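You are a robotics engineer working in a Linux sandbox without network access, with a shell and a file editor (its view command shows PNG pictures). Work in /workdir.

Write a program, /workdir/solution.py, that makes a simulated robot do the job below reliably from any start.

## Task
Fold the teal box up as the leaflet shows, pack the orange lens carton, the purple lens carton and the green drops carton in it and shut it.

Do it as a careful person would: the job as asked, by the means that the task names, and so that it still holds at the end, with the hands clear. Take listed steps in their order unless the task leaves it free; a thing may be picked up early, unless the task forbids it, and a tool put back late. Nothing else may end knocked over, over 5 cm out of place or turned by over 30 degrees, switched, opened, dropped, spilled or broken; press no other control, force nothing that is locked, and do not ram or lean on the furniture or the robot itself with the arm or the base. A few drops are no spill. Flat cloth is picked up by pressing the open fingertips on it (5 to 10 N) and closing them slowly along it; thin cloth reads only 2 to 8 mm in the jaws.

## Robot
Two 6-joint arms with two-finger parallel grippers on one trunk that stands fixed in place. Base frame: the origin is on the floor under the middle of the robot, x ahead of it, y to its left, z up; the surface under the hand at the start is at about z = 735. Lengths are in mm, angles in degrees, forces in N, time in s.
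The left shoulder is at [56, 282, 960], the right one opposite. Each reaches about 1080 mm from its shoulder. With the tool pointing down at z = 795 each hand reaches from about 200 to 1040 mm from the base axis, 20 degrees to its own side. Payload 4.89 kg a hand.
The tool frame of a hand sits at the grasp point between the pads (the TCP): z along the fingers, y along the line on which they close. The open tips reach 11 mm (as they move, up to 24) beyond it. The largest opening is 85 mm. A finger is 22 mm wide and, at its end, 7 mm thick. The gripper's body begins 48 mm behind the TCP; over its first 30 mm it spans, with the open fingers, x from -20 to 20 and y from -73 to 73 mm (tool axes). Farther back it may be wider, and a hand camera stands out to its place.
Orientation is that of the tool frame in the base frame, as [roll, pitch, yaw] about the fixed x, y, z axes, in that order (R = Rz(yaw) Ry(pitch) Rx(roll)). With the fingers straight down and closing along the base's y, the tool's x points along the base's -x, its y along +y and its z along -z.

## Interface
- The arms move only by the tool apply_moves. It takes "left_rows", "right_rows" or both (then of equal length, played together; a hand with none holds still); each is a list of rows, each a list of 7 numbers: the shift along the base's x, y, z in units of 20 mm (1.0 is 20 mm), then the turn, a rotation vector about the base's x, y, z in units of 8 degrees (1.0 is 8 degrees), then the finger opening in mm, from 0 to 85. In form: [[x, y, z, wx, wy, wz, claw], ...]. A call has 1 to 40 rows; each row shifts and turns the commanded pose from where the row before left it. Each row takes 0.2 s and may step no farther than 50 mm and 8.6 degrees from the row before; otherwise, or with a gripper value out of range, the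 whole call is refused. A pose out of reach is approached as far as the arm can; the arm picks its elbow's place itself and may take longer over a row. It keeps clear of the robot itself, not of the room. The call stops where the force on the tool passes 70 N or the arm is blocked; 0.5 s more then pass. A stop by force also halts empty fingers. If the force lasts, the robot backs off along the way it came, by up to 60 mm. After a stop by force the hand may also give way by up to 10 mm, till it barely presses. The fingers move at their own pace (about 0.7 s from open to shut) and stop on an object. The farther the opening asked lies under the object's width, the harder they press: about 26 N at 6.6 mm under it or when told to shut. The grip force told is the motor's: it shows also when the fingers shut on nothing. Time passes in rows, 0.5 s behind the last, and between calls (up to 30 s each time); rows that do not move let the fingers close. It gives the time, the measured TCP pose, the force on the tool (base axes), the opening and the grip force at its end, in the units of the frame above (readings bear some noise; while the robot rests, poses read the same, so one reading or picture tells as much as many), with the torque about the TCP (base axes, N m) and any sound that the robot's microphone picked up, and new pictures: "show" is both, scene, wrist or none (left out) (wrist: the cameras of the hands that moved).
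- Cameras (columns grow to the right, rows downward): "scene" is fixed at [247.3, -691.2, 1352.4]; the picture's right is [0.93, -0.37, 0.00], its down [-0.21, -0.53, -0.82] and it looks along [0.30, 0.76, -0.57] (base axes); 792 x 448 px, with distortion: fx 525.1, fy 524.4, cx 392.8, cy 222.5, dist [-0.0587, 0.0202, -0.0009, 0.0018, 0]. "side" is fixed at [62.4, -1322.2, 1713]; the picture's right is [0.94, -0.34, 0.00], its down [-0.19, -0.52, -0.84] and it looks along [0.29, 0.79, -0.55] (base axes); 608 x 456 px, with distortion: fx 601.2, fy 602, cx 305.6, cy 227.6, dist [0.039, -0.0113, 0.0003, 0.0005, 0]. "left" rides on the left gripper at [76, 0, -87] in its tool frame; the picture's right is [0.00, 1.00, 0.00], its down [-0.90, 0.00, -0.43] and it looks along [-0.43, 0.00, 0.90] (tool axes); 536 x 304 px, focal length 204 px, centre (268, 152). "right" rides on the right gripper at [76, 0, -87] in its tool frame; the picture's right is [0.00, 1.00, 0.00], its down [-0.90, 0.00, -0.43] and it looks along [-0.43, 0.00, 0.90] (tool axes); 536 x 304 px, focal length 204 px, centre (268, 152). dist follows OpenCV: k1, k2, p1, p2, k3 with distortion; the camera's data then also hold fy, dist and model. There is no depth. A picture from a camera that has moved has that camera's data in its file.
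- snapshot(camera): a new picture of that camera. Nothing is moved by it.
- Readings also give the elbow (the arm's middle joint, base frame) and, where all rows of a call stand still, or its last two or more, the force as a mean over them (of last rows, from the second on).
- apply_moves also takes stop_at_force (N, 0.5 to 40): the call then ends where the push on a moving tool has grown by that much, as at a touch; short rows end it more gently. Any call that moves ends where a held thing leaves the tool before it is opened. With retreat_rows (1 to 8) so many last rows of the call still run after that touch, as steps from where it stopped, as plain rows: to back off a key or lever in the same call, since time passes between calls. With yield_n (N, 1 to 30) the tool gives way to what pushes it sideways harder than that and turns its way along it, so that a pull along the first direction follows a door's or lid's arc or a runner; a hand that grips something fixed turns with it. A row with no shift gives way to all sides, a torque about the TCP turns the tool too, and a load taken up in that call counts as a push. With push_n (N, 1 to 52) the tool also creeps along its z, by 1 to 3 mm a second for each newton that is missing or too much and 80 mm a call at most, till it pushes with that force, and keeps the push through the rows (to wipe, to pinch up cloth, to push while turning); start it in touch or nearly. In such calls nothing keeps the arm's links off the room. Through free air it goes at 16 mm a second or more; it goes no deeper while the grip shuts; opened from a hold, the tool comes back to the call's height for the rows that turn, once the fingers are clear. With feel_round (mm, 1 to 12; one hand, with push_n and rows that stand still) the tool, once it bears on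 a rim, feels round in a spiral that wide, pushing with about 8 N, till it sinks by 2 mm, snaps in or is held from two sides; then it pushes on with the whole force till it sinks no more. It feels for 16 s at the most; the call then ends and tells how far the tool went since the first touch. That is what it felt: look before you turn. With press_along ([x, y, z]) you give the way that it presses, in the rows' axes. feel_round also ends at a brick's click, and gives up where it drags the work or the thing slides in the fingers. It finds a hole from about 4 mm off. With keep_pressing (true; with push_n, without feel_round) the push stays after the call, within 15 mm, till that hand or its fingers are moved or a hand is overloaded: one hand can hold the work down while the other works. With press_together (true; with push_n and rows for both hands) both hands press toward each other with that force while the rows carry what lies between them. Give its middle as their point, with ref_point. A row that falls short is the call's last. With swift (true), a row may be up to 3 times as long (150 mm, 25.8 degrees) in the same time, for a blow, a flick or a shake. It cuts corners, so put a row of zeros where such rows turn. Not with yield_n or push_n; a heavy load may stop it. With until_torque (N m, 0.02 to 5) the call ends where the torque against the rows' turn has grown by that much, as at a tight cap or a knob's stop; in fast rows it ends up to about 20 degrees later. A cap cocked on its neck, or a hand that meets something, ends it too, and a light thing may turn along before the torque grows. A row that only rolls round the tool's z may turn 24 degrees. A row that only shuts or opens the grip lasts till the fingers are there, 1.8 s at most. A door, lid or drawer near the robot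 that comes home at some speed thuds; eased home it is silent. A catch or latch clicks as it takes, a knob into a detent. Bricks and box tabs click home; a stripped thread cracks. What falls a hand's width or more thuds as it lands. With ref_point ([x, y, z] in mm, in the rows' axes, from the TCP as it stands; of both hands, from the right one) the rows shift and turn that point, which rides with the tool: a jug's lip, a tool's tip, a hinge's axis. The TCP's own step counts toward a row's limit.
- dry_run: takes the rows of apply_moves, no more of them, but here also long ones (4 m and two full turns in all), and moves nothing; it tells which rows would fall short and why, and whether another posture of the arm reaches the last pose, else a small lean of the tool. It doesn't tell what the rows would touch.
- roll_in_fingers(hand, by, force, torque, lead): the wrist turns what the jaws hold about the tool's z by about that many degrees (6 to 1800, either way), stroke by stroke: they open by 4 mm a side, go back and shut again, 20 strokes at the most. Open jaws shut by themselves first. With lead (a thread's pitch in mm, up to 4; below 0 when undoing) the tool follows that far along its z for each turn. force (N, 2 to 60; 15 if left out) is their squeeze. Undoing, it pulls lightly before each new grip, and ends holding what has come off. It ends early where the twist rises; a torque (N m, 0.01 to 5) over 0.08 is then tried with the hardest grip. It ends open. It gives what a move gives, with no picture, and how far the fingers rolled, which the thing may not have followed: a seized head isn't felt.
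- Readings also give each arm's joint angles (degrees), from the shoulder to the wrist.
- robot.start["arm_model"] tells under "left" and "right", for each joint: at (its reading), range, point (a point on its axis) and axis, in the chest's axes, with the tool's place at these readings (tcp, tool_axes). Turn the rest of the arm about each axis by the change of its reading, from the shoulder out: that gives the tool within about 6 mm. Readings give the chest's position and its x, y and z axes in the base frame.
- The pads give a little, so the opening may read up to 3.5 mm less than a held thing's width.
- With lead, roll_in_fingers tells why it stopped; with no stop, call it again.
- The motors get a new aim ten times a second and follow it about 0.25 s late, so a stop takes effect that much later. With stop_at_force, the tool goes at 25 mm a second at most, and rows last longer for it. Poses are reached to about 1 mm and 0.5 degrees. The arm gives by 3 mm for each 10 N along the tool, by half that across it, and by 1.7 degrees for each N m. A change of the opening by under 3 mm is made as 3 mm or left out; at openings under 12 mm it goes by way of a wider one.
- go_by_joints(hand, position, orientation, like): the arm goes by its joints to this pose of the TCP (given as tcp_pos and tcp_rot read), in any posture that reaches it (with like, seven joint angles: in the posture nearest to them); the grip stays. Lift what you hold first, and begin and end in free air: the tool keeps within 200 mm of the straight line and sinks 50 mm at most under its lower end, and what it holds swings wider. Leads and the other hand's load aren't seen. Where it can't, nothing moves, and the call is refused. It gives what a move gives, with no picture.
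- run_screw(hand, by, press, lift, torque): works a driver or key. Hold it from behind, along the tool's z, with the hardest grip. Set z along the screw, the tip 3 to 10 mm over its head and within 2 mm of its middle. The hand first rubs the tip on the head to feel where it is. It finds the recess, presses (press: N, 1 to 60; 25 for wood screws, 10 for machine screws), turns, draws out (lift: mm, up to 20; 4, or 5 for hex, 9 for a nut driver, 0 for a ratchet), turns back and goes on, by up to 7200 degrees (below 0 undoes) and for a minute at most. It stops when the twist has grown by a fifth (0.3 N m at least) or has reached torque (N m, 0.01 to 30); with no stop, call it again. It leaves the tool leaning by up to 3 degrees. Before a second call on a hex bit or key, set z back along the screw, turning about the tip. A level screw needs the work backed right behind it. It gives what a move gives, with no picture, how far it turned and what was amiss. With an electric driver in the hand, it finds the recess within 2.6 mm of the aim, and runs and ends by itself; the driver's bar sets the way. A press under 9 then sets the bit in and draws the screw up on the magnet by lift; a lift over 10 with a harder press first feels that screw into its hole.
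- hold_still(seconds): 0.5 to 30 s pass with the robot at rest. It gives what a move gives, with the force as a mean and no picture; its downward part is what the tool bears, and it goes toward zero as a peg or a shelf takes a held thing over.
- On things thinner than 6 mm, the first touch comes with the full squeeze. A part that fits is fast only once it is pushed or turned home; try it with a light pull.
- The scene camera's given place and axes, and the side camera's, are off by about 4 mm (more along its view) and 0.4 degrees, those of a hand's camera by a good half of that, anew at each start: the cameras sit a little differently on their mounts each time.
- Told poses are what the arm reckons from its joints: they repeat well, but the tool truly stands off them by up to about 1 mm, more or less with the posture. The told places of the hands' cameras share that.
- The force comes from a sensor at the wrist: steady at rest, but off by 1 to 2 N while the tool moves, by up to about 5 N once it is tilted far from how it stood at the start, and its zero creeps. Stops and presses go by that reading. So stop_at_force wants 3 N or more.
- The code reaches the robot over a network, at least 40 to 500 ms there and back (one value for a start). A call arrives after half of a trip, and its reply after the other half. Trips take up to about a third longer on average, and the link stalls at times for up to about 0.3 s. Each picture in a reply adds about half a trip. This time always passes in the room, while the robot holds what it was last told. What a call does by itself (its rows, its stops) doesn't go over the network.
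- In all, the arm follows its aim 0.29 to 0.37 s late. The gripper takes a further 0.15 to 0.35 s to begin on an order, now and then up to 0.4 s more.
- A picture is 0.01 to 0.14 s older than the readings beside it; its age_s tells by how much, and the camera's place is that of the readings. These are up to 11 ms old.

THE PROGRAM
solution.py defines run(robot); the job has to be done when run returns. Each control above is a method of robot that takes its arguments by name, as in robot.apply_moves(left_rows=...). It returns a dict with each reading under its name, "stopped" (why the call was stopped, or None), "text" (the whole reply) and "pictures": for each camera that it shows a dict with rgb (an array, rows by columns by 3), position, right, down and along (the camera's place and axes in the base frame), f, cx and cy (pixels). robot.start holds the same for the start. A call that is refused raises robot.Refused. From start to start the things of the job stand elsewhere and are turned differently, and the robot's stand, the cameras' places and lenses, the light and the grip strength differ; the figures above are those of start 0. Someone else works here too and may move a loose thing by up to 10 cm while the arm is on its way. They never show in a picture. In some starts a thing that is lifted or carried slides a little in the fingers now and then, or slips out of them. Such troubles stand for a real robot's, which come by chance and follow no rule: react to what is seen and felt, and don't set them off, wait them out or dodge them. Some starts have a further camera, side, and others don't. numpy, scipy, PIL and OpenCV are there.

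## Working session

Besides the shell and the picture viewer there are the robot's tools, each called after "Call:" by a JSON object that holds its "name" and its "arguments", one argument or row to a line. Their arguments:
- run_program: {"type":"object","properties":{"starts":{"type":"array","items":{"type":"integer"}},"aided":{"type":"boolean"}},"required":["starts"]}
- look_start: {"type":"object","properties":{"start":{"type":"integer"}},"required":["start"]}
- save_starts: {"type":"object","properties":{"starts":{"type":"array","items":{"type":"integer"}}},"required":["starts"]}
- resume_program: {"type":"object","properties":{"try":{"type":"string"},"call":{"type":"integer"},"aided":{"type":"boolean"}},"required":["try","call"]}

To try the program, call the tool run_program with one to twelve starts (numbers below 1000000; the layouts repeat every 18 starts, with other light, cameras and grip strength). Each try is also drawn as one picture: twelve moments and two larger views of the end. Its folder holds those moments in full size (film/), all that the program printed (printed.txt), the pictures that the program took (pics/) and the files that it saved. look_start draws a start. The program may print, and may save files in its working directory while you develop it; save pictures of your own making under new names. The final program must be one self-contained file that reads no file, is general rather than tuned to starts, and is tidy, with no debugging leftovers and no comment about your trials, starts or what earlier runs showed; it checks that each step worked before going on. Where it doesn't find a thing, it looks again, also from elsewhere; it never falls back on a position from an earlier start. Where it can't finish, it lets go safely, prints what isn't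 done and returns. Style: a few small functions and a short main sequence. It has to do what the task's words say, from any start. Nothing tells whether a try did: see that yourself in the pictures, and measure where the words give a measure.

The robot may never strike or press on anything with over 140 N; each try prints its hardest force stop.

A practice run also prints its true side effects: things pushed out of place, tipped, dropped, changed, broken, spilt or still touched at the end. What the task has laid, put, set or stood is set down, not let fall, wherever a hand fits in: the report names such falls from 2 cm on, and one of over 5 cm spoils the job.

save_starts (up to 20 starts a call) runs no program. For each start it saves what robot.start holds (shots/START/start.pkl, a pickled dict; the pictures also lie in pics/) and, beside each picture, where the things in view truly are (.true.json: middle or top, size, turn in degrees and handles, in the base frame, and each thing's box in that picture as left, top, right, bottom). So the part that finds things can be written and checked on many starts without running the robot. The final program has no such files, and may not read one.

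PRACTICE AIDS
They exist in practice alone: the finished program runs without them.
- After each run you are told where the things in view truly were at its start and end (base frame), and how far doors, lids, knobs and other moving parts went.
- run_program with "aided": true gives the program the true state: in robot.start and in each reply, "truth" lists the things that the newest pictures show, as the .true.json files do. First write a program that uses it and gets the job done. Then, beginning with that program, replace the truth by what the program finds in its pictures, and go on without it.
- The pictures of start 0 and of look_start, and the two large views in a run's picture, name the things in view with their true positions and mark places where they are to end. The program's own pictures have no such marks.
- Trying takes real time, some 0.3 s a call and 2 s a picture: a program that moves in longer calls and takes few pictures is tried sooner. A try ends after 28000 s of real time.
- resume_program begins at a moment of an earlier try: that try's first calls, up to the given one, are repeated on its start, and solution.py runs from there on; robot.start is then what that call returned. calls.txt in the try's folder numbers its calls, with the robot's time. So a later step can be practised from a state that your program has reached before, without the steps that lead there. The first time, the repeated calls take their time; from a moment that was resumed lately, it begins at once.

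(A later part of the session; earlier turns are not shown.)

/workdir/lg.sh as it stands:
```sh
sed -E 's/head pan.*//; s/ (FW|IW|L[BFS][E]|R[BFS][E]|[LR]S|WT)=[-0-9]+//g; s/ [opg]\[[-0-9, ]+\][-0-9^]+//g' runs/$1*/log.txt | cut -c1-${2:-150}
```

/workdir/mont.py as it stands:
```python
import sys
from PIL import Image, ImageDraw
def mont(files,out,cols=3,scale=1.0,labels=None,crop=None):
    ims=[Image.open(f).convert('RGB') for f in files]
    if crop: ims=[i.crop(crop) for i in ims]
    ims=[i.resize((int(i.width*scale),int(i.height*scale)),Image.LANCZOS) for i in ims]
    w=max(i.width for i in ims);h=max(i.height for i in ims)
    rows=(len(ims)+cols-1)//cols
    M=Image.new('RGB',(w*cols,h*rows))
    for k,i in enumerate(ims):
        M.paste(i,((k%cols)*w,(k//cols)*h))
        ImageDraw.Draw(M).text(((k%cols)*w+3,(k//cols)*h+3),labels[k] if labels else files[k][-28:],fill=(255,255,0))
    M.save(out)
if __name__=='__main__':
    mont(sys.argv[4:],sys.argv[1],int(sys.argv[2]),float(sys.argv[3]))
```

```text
truly, at the start (base frame, mm): teal box middle [470.0, 240.0, 736.0], turned 13.0 degrees; orange lens carton middle [420.0, -185.0, 744.0], turned -81.0 degrees; teal box inside top [470.0, 242.0, 738.0], turned 13.0 degrees; purple lens carton middle [516.0, -77.0, 744.0], turned 136.0 degrees; green drops carton middle [313.0, -8.0, 744.0], turned -5.0 degrees; box leaflet middle [758.0, 276.0, 868.0], turned -80.0 degrees; teal box right back ear middle [546.0, 368.0, 736.0], turned to 0.0 degrees (shut 90.0, open 0.0); teal box right side middle [571.0, 264.0, 736.0], turned to -0.0 degrees (shut 90.0, open 0.0); teal box right lid wing middle [510.0, 470.0, 736.0], turned to 0.0 degrees (shut 90.0, open 0.0); teal box back wall middle [445.0, 345.0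, 736.0], turned to -0.0 degrees (shut 90.0, open 0.0); teal box lid middle [421.0, 445.0, 736.0], turned to 0.0 degrees (shut 90.0, open 0.0); teal box right front ear middle [596.0, 159.0, 736.0], turned to -0.0 degrees (shut 90.0, open 0.0); teal box inner wall middle [510.0, 77.0, 736.0], turned to -0.0 degrees (shut 90.0, open 0.0); teal box left back ear middle [345.0, 320.0, 736.0], turned to 0.0 degrees (shut 90.0, open 0.0); teal box lid flap middle [398.0, 541.0, 736.0], turned to 0.0 degrees (shut 90.0, open 0.0); teal box left lid wing middle [331.0, 427.0, 736.0], turned to 0.0 degrees (shut 90.0, open 0.0)
truly, at the end (base frame, mm): teal box middle [453.0, -187.0, 736.0], turned -1.0 degrees; orange lens carton middle [493.0, -207.0, 747.0], turned -93.0 degrees; teal box inside top [453.0, -185.0, 738.0], turned -1.0 degrees; purple lens carton middle [432.0, -205.0, 747.0], turned 89.0 degrees; green drops carton middle [453.0, -134.0, 747.0], turned -2.0 degrees; box leaflet middle [758.0, 276.0, 868.0], turned -80.0 degrees; teal box wall top middle [451.0, -266.0, 790.0], turned to 90.3 degrees (shut 90.0, open 0.0); teal box right front ear middle [499.0, -267.0, 763.0], turned to 89.6 degrees (shut 90.0, open 0.0); teal box right lid wing middle [525.0, -185.0, 769.0], turned to 90.9 degrees (shut 90.0, open 0.0); teal box right side middle [530.0, -189.0, 763.0], turned to 89.3 degrees (shut 90.0, open 0.0); teal box lid middle [453.0, -180.0, 789.0], turned to 92.6 degrees (shut 90.0, open 0.0); teal box lid flap middle [451.0, -257.0, 767.0], turned to 87.2 degrees (shut 90.0, open 0.0); teal box front wall middle [451.0, -269.0, 763.0], turned to 89.5 degrees (shut 90.0, open 0.0); teal box inner wall middle [451.0, -262.0, 763.0], turned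 to 88.9 degrees (shut 90.0, open 0.0); teal box left front ear middle [404.0, -264.0, 763.0], turned to 89.6 degrees (shut 90.0, open 0.0); teal box right back ear middle [503.0, -110.0, 763.0], turned to 89.5 degrees (shut 90.0, open 0.0)
truly, parts that move: teal box right back ear turns from 90 (shut) to 0 (open) degrees: 0 at the start, -26.1 to 150.1 on the way, 89.5 at the end; teal box right side turns from 90 (shut) to 0 (open) degrees: -0 at the start, -0 to 145.8 on the way, 89.3 at the end; teal box right lid wing turns from 90 (shut) to 0 (open) degrees: 0 at the start, -0.1 to 155.6 on the way, 90.9 at the end; teal box back wall turns from 90 (shut) to 0 (open) degrees: -0 at the start, -1.6 to 90.5 on the way, 87.6 at the end; teal box lid turns from 90 (shut) to 0 (open) degrees: 0 at the start, -0.8 to 92.6 on the way, 92.6 at the end; teal box right front ear turns from 90 (shut) to 0 (open) degrees: -0 at the start, -26.2 to 150.1 on the way, 89.6 at the end; teal box inner wall turns from 90 (shut) to 0 (open) degrees: -0 at the start, -0 to 124.8 on the way, 88.9 at the end; teal box left back ear turns from 90 (shut) to 0 (open) degrees: 0 at the start, -22.8 to 151.2 on the way, 89.5 at the end
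The box is folded, packed and shut.

start 103: the program ran to its end; ended at 1106 s after 415 calls; force stops 0; side effects: none; picture: runs/067_start103/film.png
truly, at the start (base frame, mm): teal box middle [522.0, 128.0, 736.0], turned 15.0 degrees; orange lens carton middle [679.0, -192.0, 744.0], turned 64.0 degrees; teal box inside top [522.0, 129.0, 738.0], turned 15.0 degrees; purple lens carton middle [514.0, -176.0, 744.0], turned 150.0 degrees; green drops carton middle [320.0, -105.0, 744.0], turned 120.0 degrees; box leaflet middle [858.0, 143.0, 868.0], turned -72.0 degrees; teal box right side middle [622.0, 155.0, 736.0], turned to -0.0 degrees (shut 90.0, open 0.0); teal box right front ear middle [650.0, 51.0, 736.0], turned to -0.0 degrees (shut 90.0, open 0.0); teal box right back ear middle [594.0, 258.0, 736.0], turned to 0.0 degrees (shut 90.0, open 0.0); teal box front wall middle [550.0, 23.0, 736.0], turned to -0.0 degrees (shut 90.0, open 0.0); teal box back wall middle [494.0, 232.0, 736.0], turned to -0.0 degrees (shut 90.0, open 0.0); teal box wall top middle [558.0, -6.0, 736.0], turned to -0.0 degrees (shut 90.0, open 0.0); teal box inner wall middle [566.0, -34.0, 736.0], turned to -0.0 degrees (shut 90.0, open 0.0); teal box right lid wing middle [556.0, 359.0, 736.0], turned to 0.0 degrees (shut 90.0, open 0.0); teal box left side middle [423.0, 101.0, 736.0], turned to -0.0 degrees (shut 90.0, open 0.0); teal box lid middle [468.0, 332.0, 736.0], turned to 0.0 degrees (shut 90.0, open 0.0)
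truly, at the end (base frame, mm): teal box middle [469.0, -20.0, 736.0], turned 1.0 degrees; orange lens carton middle [509.0, -38.0, 747.0], turned 89.0 degrees; teal box inside top [469.0, -18.0, 738.0], turned 1.0 degrees; purple lens carton middle [449.0, -37.0, 747.0], turned 90.0 degrees; green drops carton middle [466.0, 33.0, 747.0], turned 1.0 degrees; teal box wall top middle [470.0, -99.0, 790.0], turned to 90.4 degrees (shut 90.0, open 0.0); teal box right front ear middle [517.0, -98.0, 763.0], turned to 89.6 degrees (shut 90.0, open 0.0); teal box front wall middle [470.0, -102.0, 763.0], turned to 89.5 degrees (shut 90.0, open 0.0); teal box lid flap middle [470.0, -90.0, 767.0], turned to 87.3 degrees (shut 90.0, open 0.0); teal box inner wall middle [470.0, -95.0, 763.0], turned to 88.8 degrees (shut 90.0, open 0.0); teal box right back ear middle [516.0, 59.0, 763.0], turned to 89.4 degrees (shut 90.0, open 0.0); teal box left front ear middle [422.0, -99.0, 763.0], turned to 89.6 degrees (shut 90.0, open 0.0); teal box back wall middle [468.0, 63.0, 763.0], turned to 87.6 degrees (shut 90.0, open 0.0); box leaflet middle [858.0, 143.0, 868.0], turned -72.0 degrees; teal box right lid wing middle [541.0, -15.0, 769.0], turned to 90.3 degrees (shut 90.0, open 0.0); teal box lid middle [469.0, -13.0, 789.0], turned to 92.5 degrees (shut 90.0, open 0.0)
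truly, parts that move: teal box right side turns from 90 (shut) to 0 (open) degrees: -0 at the start, -0 to 144 on the way, 89.3 at the end; teal box right front ear turns from 90 (shut) to 0 (open) degrees: -0 at the start, -21.3 to 150.6 on the way, 89.6 at the end; teal box right back ear turns from 90 (shut) to 0 (open) degrees: 0 at the start, -21.2 to 150.3 on the way, 89.4 at the end; teal box front wall turns from 90 (shut) to 0 (open) degrees: -0 at the start, -0.1 to 90.5 on the way, 89.5 at the end; teal box back wall turns from 90 (shut) to 0 (open) degrees: -0 at the start, -1.4 to 90.5 on the way, 87.6 at the end; teal box wall top turns from 90 (shut) to 0 (open) degrees: -0 at the start, -0 to 92.7 on the way, 90.4 at the end; teal box inner wall turns from 90 (shut) to 0 (open) degrees: -0 at the start, -0 to 124 on the way, 88.8 at the end; teal box right lid wing turns from 90 (shut) to 0 (open) degrees: 0 at the start, 0 to 154.6 on the way, 90.3 at the end
The box is folded, packed and shut.

start 107: the program ran to its end; ended at 1260 s after 331 calls; force stops 0; side effects: none; picture: runs/067_start107/film.png
truly, at the start (base frame, mm): teal box middle [743.0, 220.0, 736.0], turned -174.0 degrees; orange lens carton middle [625.0, -198.0, 744.0], turned 32.0 degrees; teal box inside top [743.0, 218.0, 738.0], turned -174.0 degrees; purple lens carton middle [807.0, -258.0, 744.0], turned -165.0 degrees; green drops carton middle [599.0, -75.0, 744.0], turned -170.0 degrees; teal box right side middle [641.0, 209.0, 736.0], turned to -0.0 degrees (shut 90.0, open 0.0); teal box right front ear middle [629.0, 316.0, 736.0], turned to -0.0 degrees (shut 90.0, open 0.0); teal box lid flap middle [776.0, -88.0, 736.0], turned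 to 0.0 degrees (shut 90.0, open 0.0); teal box right back ear middle [652.0, 102.0, 736.0], turned to 0.0 degrees (shut 90.0, open 0.0); teal box front wall middle [732.0, 328.0, 736.0], turned to -0.0 degrees (shut 90.0, open 0.0); teal box wall top middle [729.0, 358.0, 736.0], turned to -0.0 degrees (shut 90.0, open 0.0); teal box inner wall middle [726.0, 387.0, 736.0], turned to -0.0 degrees (shut 90.0, open 0.0); teal box right lid wing middle [674.0, -3.0, 736.0], turned to 0.0 degrees (shut 90.0, open 0.0); teal box back wall middle [755.0, 112.0, 736.0], turned to -0.0 degrees (shut 90.0, open 0.0); teal box lid middle [765.0, 10.0, 736.0], turned to 0.0 degrees (shut 90.0, open 0.0); teal box left lid wing middle [858.0, 16.0, 736.0], turned to 0.0 degrees (shut 90.0, open 0.0)
truly, at the end (base frame, mm): teal box middle [676.0, 22.0, 776.0], turned -180.0 degrees; orange lens carton middle [695.0, -454.0, 744.0], turned 90.0 degrees; teal box inside top [676.0, 19.0, 777.0], turned -180.0 degrees; purple lens carton middle [750.0, -562.0, 744.0], turned -90.0 degrees; green drops carton middle [695.0, 521.0, 744.0], turned 89.0 degrees; teal box lid flap middle [677.0, -278.0, 737.0], turned to 1.2 degrees (shut 90.0, open 0.0)
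truly, parts that move: teal box right side turns from 90 (shut) to 0 (open) degrees: -0 at the start, -0 to 143.5 on the way, 89.5 at the end; teal box right front ear turns from 90 (shut) to 0 (open) degrees: -0 at the start, -19.9 to 150.3 on the way, 89.6 at the end; teal box lid flap turns from 90 (shut) to 0 (open) degrees: 0 at the start, -10.2 to 41.2 on the way, 1.2 at the end; teal box right back ear turns from 90 (shut) to 0 (open) degrees: 0 at the start, -19.8 to 151 on the way, 87.9 at the end; teal box front wall turns from 90 (shut) to 0 (open) degrees: -0 at the start, -0 to 90.5 on the way, 89.5 at the end; teal box wall top turns from 90 (shut) to 0 (open) degrees: -0 at the start, -0.2 to 93.3 on the way, 91.7 at the end; teal box inner wall turns from 90 (shut) to 0 (open) degrees: -0 at the start, -0 to 125 on the way, 87.5 at the end; teal box right lid wing turns from 90 (shut) to 0 (open) degrees: 0 at the start, -0.1 to 0.4 on the way, 0.1 at the end
Could not fold one wing of the lid: the finger slipped over the edge
Could not fold one wing of the lid: the box and the cartons were not all found
Could not fold one wing of the lid: the box and the cartons were not all found
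Could not fold one wing of the lid: the box and the cartons were not all found
Could not fold one wing of the lid: the box and the cartons were not all found
Not done: fold one wing of the lid, fold the other wing of the lid, fold the lid's flap, pack the cartons, shut the lid, take the hands away
```

```bash
cd /workdir; awk '{print}' runs/067_start107/calls.txt | sed -n '235,290p' | awk '{printf "%s:%s:%s ", $1,$2,substr($4,1,4)}'; echo; ls runs/067_start107/pics | grep png | tail -42 | head -14 | tr '\n' ' '; echo; sed -n '335,480p' runs/067_start74/calls.txt | awk '{printf "%s:%s:%s ", $1,$2,substr($4,1,4)}'; echo; ls runs/067_start74/pics | grep png | awk -F_ '$1>360' | tr '\n' ' '
```

```text
235:698.6:appl 236:703.2:appl 237:703.5:snap 238:707.2:appl 239:708.7:appl 240:714.2:appl 241:717.9:appl 242:720.0:appl 243:722.0:appl 244:722.1:snap 245:730.4:appl 246:735.9:appl 247:742.8:appl 248:748.5:hold 249:751.3:appl 250:753.4:appl 251:757.0:appl 252:758.5:appl 253:761.3:appl 254:761.5:snap 255:768.3:appl 256:772.0:appl 257:773.6:appl 258:775.8:appl 259:781.1:appl 260:781.3:snap 261:785.6:appl 262:788.1:appl 263:789.6:appl 264:792.3:appl 265:798.2:appl 266:799.7:appl 267:803.2:appl 268:805.4:appl 269:807.1:appl 270:812.4:appl 271:815.4:appl 272:816.9:appl 273:819.6:appl 274:819.8:snap 275:820.1:snap 276:822.8:appl 277:823.0:snap 278:823.4:snap 279:850.2:appl 280:850.4:snap 281:850.7:snap 282:883.9:appl 283:884.1:snap 284:884.5:snap 285:918.9:appl 286:923.4:appl 287:924.9:appl 288:927.6:appl 289:927.8:snap 290:928.1:snap 
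215_left.png 233_left.png 236_left.png 247_right.png 265_right.png 272_right.png 280_right.png 287_right.png 298_left.png 305_right.png 320_left.png 321_right.png 323_left.png 324_right.png 
335:962.7:appl 336:969.3:appl 337:969.7:snap 338:971.9:appl 339:974.0:appl 340:976.2:appl 341:982.3:appl 342:983.4:appl 343:983.6:snap 344:986.1:appl 345:988.1:appl 346:990.0:appl 347:995.6:appl 348:997.1:appl 349:999.9:appl 350:1000.1:snap 351:1000.5:snap 352:1003.2:appl 353:1003.5:snap 354:1003.9:snap 355:1014.9:appl 356:1018.5:appl 357:1018.8:snap 358:1021.1:appl 359:1021.3:snap 360:1023.5:appl 361:1023.8:snap 362:1034.9:appl 363:1036.0:appl 364:1038.2:appl 365:1040.4:appl 366:1043.3:appl 367:1045.8:appl 368:1047.9:appl 369:1050.3:appl 370:1052.8:appl 371:1054.8:appl 372:1056.7:appl 373:1058.9:appl 374:1059.2:snap 375:1062.6:appl 376:1067.2:appl 377:1067.4:snap 378:1069.7:appl 379:1070.0:snap 380:1072.2:appl 381:1072.5:snap 382:1085.0:appl 383:1086.1:appl 384:1088.4:appl 385:1090.4:appl 386:1093.3:appl 387:1095.8:appl 388:1097.8:appl 389:1100.3:appl 390:1102.8:appl 391:1104.9:appl 392:1106.7:appl 393:1109.0:appl 394:1109.3:snap 395:1112.7:appl 396:1117.3:appl 397:1117.6:snap 398:1119.9:appl 399:1120.2:snap 400:1122.5:appl 401:1122.8:snap 402:1134.2:appl 403:1136.5:appl 404:1138.9:appl 405:1141.4:appl 406:1143.4:appl 407:1145.3:appl 408:1147.6:appl 409:1147.9:snap 410:1151.4:appl 411:1155.9:appl 412:1156.2:snap 413:1158.4:appl 414:1158.7:snap 415:1160.9:appl 416:1161.2:snap 417:1173.5:appl 418:1175.8:appl 419:1178.2:appl 420:1180.7:appl 421:1182.7:appl 422:1184.6:appl 423:1186.9:appl 424:1187.1:snap 425:1190.2:appl 426:1194.8:appl 427:1195.0:snap 428:1197.4:appl 429:1197.7:snap 430:1199.9:appl 431:1200.2:snap 432:1211.2:appl 433:1213.5:appl 434:1216.0:appl 435:1218.5:appl 436:1220.5:appl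 437:1222.4:appl 438:1224.7:appl 439:1224.9:snap 440:1228.3:appl 441:1232.9:appl 442:1233.2:snap 443:1235.4:appl 444:1235.7:snap 445:1238.0:appl 446:1238.2:snap 447:1249.2:appl 448:1251.6:appl 449:1254.1:appl 450:1256.6:appl 451:1258.7:appl 452:1260.6:appl 453:1262.8:appl 454:1263.1:snap 455:1266.4:appl 456:1268.0:appl 457:1269.6:appl 458:1275.1:appl 459:1276.6:appl 460:1279.2:appl 461:1279.5:snap 462:1279.9:snap 463:1282.5:appl 464:1282.8:snap 465:1283.2:snap 466:1295.3:appl 467:1300.6:appl 468:1300.9:snap 469:1305.7:appl 470:1306.0:snap 471:1308.2:appl 472:1308.5:snap 473:1313.6:appl 474:1313.9:snap 475:1320.7:appl 476:1322.3:appl 477:1324.4:appl 478:1328.1:appl 479:1332.4:appl 480:1336.4:appl 
361_right.png 364_right.png 369_right.png 379_right.png 381_right.png 383_right.png 386_right.png 392_right.png 400_left.png 401_right.png 403_left.png 404_right.png 407_right.png 409_right.png 411_right.png 425_right.png 428_right.png 430_right.png 432_right.png 446_right.png 449_right.png 451_right.png 453_right.png 461_right.png 465_right.png 467_right.png 469_right.png 477_right.png 480_right.png 482_right.png 484_right.png 493_right.png 496_right.png 498_right.png 500_right.png 508_right.png 516_left.png 517_right.png 519_left.png 520_right.png 523_right.png 525_right.png 527_right.png 529_right.png 549_right.png 556_left.png 557_right.png 559_left.png 560_right.png 562_right.png 582_right.png 589_left.png 590_right.png 592_left.png 593_right.png 596_right.png 615_right.png 622_left.png 623_right.png 626_left.png 627_right.png 629_right.png 648_right.png 656_left.png 657_right.png 659_left.png 660_right.png 662_right.png 681_right.png 
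```

View /workdir/runs/067_start107/film.png

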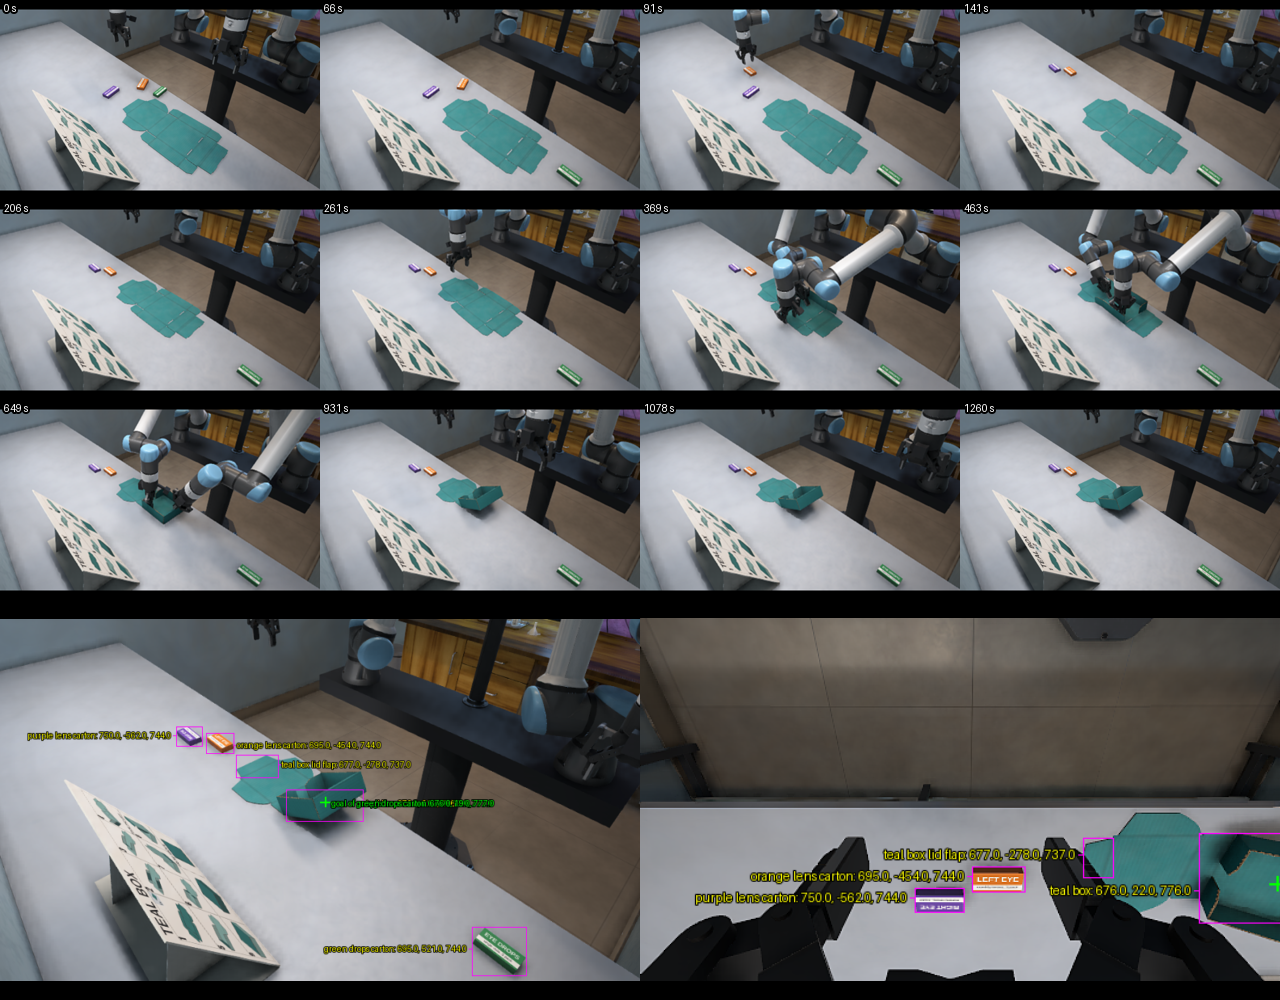

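```bash
cd /workdir && bash lg.sh 063_start17 150 | awk '/===== 11/{p=1} p' | sed -n '1,8p;15,62p' | cut -c1-140; P=runs/067_start74/pics; python3 mont.py v/74.png 3 0.8 $P/386_right.png $P/392_right.png $P/409_right.png $P/430_right.png $P/451_right.png $P/527_right.png runs/067_start107/pics/298_left.png runs/067_start107/pics/305_right.png runs/066_start89/pics/$(ls runs/066_start89/pics | grep png | awk -F_ '$1>340' | sed -n 3p)
```

```text
===== 11 fold the lid's flap state 266
267 t818 travel<lid_down:1185 l[ -0.4 151.1  70.9] F[-2.4  0.2  2.4] g0.0/31 e0.6 
268 t822 lid_down:1188 l[  0.5 179.4  11.6] F[-2.7  0.2  2.3] g0.0/30 e0.8 
269 t823 touch<press_on:962 l[  0.4 179.6   5.9] F[-2.2  0.4  4.5] g0.0/30 e9.2 TOUCH
270 t825 press<press_on:964 l[  0.4 179.7   5.3] F[ 7.5 -2.6 39.4] g0.0/31 e0.8 
271 t831 travel<locate:688 r[ -0.5 274.7 152.8] F[ 1.4 -0.1 -0.2] g85.2 e1.0 
272 SNAP right [705.0, 57.0, 781.0] -179.0 BW=33 LLW=94 LF=2 RLW=94
      fit_box [ 705.3   68.9 -178.9] q0.96 floor=30.5 flap=4.0 2.8s
279 wait l[ -0.  179.4   5.1] F[ 3.9 -3.6 39.1] g0.0/31 e1.4 | r[ -0.6 274.7  37.1] F[0.2 1.9 0.9] g13.9 e1.5
280 t861 fold_over:1040 r[ -0.6 274.7  37.1] F[0.2 1.9 0.7] g13.9 e2.1 
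281 t863 fold_over:1041 r[ -0.5 286.9 107.2] F[1.7 0.2 0.1] g13.7 e1.9 
282 t868 travel<locate:688 r[  0.7 294.  151.9] F[ 1.4  0.2 -0.2] g85.2 e1.0 
283 SNAP right [706.0, 57.0, 781.0] -179.0 BW=33 LLW=94 LF=55 RLW=94
      fit_box [ 706.    68.6 -179. ] q0.92 flap=57.5 1.8s
284 t875 travel<rest:565 r[276.4 588.2 260.3] F[ 1.5 -0.7 -0.1] g85.2 e0.6 
285 t877 lift_off<lid_down:1195 l[  1.7 179.4  15.5] F[-2.8  0.   2. ] g0.0/31 e20.3 
286 t880 lid_down:1196 l[  1.1 150.3  71.3] F[-2.3  0.4  2. ] g0.0/31 e0.7 
===== 12 pack the cartons state 286
287 t883 travel<rest:565 r[277.1 588.7 260.5] F[ 1.7 -0.4 -0.4] g85.2 e0.7 
288 t888 travel<locate:688 l[ -0.2 -54.5 152.4] F[-0.1  0.2  0. ] g84.7 e0.5 
289 SNAP left [706.0, 72.0, 736.0] -179.0 BW=36 LLW=94
      fit_box [ 706.3   72.5 -179.4] q0.77 back=37.1 3.2s
290 t894 travel<still_to_pack:1226 l[-24.7  13.7 118.3] F[ 0.5  0.3 -0.2] g84.7 e0.6 
291 SNAP left [706.0, 72.0, 736.0] -179.0 BW=36 LLW=94
292 t896 travel<still_to_pack:1226 l[ 24.9  44.1 119. ] F[-0.  -0.5 -0.5] g84.7 e0.3 
293 SNAP left [706.0, 72.0, 736.0] -179.0 BW=36 RLW=94
      carton g [768.1 -31.6  25.1] 0.04
      carton g [650.9 -34.5  12.8] 0.03
      still_to_pack ['g', 'o', 'p'] 5.9s
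294 t900 travel<rest:565 r[273.2 593.8 261. ] F[ 1.5 -0.5  0.1] g85.2 e1.2 
295 t904 travel<pick:778 l[   4.9 -452.2  109.7] F[-0.3  0.   0.6] g84.7 e0.7 
296 SNAP left [706.0, 72.0, 736.0] -179.0
      carton g [695.5 520.1  89.8] 0.93
297 t907 close_on:761 l[   5.8 -448.1   36.7] F[-0.6  0.1  0.1] g54.0 e0.4 
298 t909 touch<close_on:762 l[   5.9 -447.9    7.3] F[-0.1 -0.3  0.5] g54.0 e0.5 
299 t911 grip<close_on:763 l[   5.9 -447.9    4.5] F[-0.3 -0.3  0.4] g35.5/14 e0.6 
300 t914 travel<carry:805 l[   3.6 -291.4   34.5] F[-0.3 -0.5  0.3] g31.9 e346.7 LEFT
301 t918 travel<carry:805 l[ 0.1 53.5 74.9] F[-0.6  0.   0.5] g31.9 e0.5 
302 SNAP left [706.0, 72.0, 736.0] -179.0 BW=36 LLW=94 RLW=94
      carton g [683.6  -3.4 -24.1] 0.01
### Could not pack the cartons: the green drops carton slipped
303 t921 grip<withdraw:640 l[ 0.1 53.4 75.7] F[-0.4 -0.4  0.4] g37.9 e0.1 
304 t923 withdraw:641 l[ -0.4  53.6 135.9] F[-0.2 -0.1  0.3] g37.9 e0.7 
305 t928 travel<rest:565 l[ 261.6 -454.9  260.3] F[-0.2  0.2  0.2] g85.2 e0.6 
306 t929 travel<rest:565 r[272.3 594.5 259.8] F[ 1.4 -0.2  0.3] g85.2 e0.6 
307 t931 survey:653 l[ 261.4 -454.9  354.6] F[ 0.1 -0.2 -0.2] g85.2 e0.2 | r[273.  594.6 354.8] F[ 1.4 -0.3 -0.1] g85.2 e0.8 
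308 t933 survey:655 l[ 266.3 -182.4  340.7] F[ 0.2 -0.6  0.1] g85.2 e0.3 | r[272.8 321.8 340.6] F[ 1.5  0.1 -0.1] g85.2 e0.9 
309 SNAP left [706.0, 72.0, 736.0] -179.0 LLW=94 LF=55 RLW=94
310 SNAP right [706.0, 72.0, 736.0] -179.0 LLW=94 LF=55 RLW=94
311 t936 survey:655 l[  28.4 -179.7  352.4] F[-0.5  0.   0.4] g85.2 e0.2 | r[ 34.2 324.3 352.5] F[ 1.4 -0.1  0. ] g85.2 e0.4 
312 SNAP left [706.0, 72.0, 736.0] -179.0 LLW=94 LF=55 RLW=94
313 SNAP right [706.0, 72.0, 736.0] -179.0 LLW=94 LF=55 RLW=94
      fit_box [ 706.3   63.5 -179.3] q0.58  8.2s
      fit_box [722.3 -69.9   5.4] q0.20  11.4s
      fit_box [ 706.2   63.4 -179.2] q0.55  9.8s
314 t970 travel<rest:565 r[274.4 585.3 260.5] F[ 1.1 -0.3  0.2] g85.2 e0.8 
```

View /workdir/v/74.png

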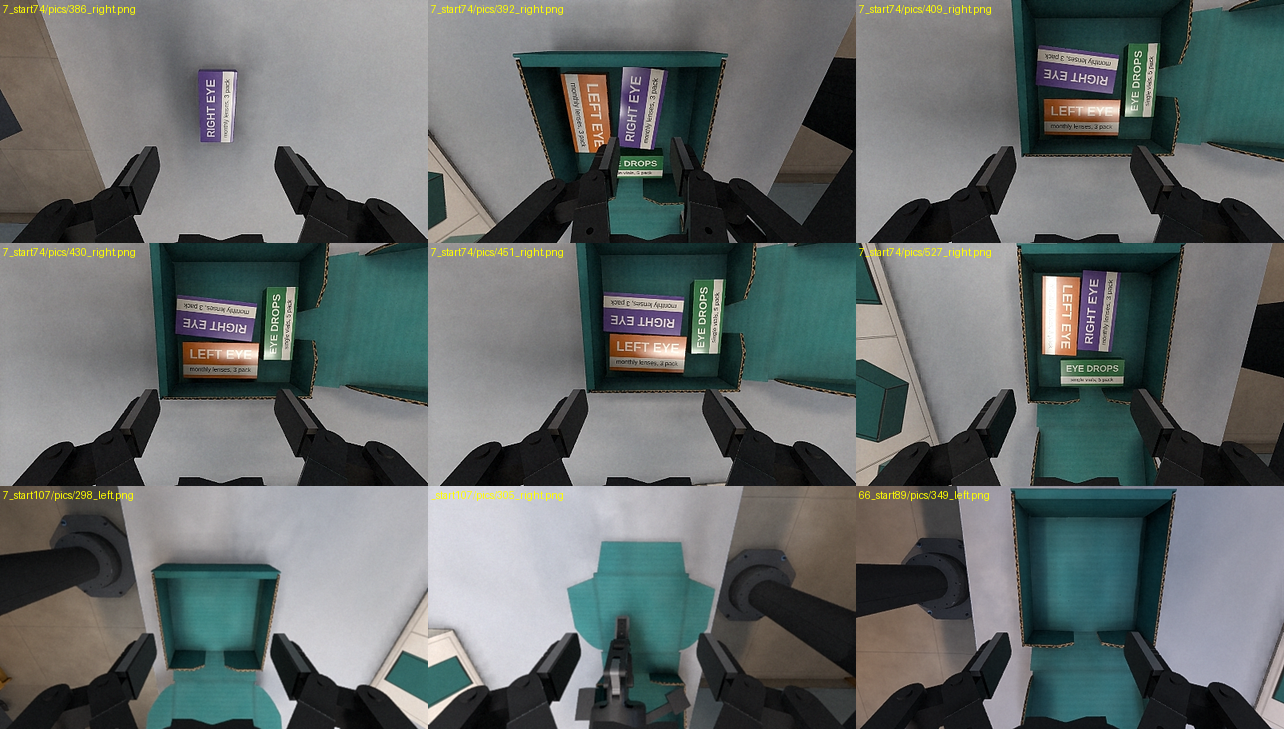

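```bash
cd /workdir; diff -r src /tmp/src066 && echo same; wc -l src/*.py solution.py; ls
```

```text
same
   196 src/a_model.py
   224 src/b_vision.py
    75 src/c_place.py
   148 src/d_rig.py
   312 src/e_find.py
   389 src/f_fold.py
  1344 solution.py
  2688 total
__pycache__
brief.sh
build.py
dev.py
dev2.py
dev3.py
dev4.py
dev5.py
dev6.py
ed.py
harness.py
last.sh
lg.sh
mock.py
mont.py
pics
pk.sh
rb.sh
runs
shots
solution.py
src
start0
tl.py
tl.sh
v
```

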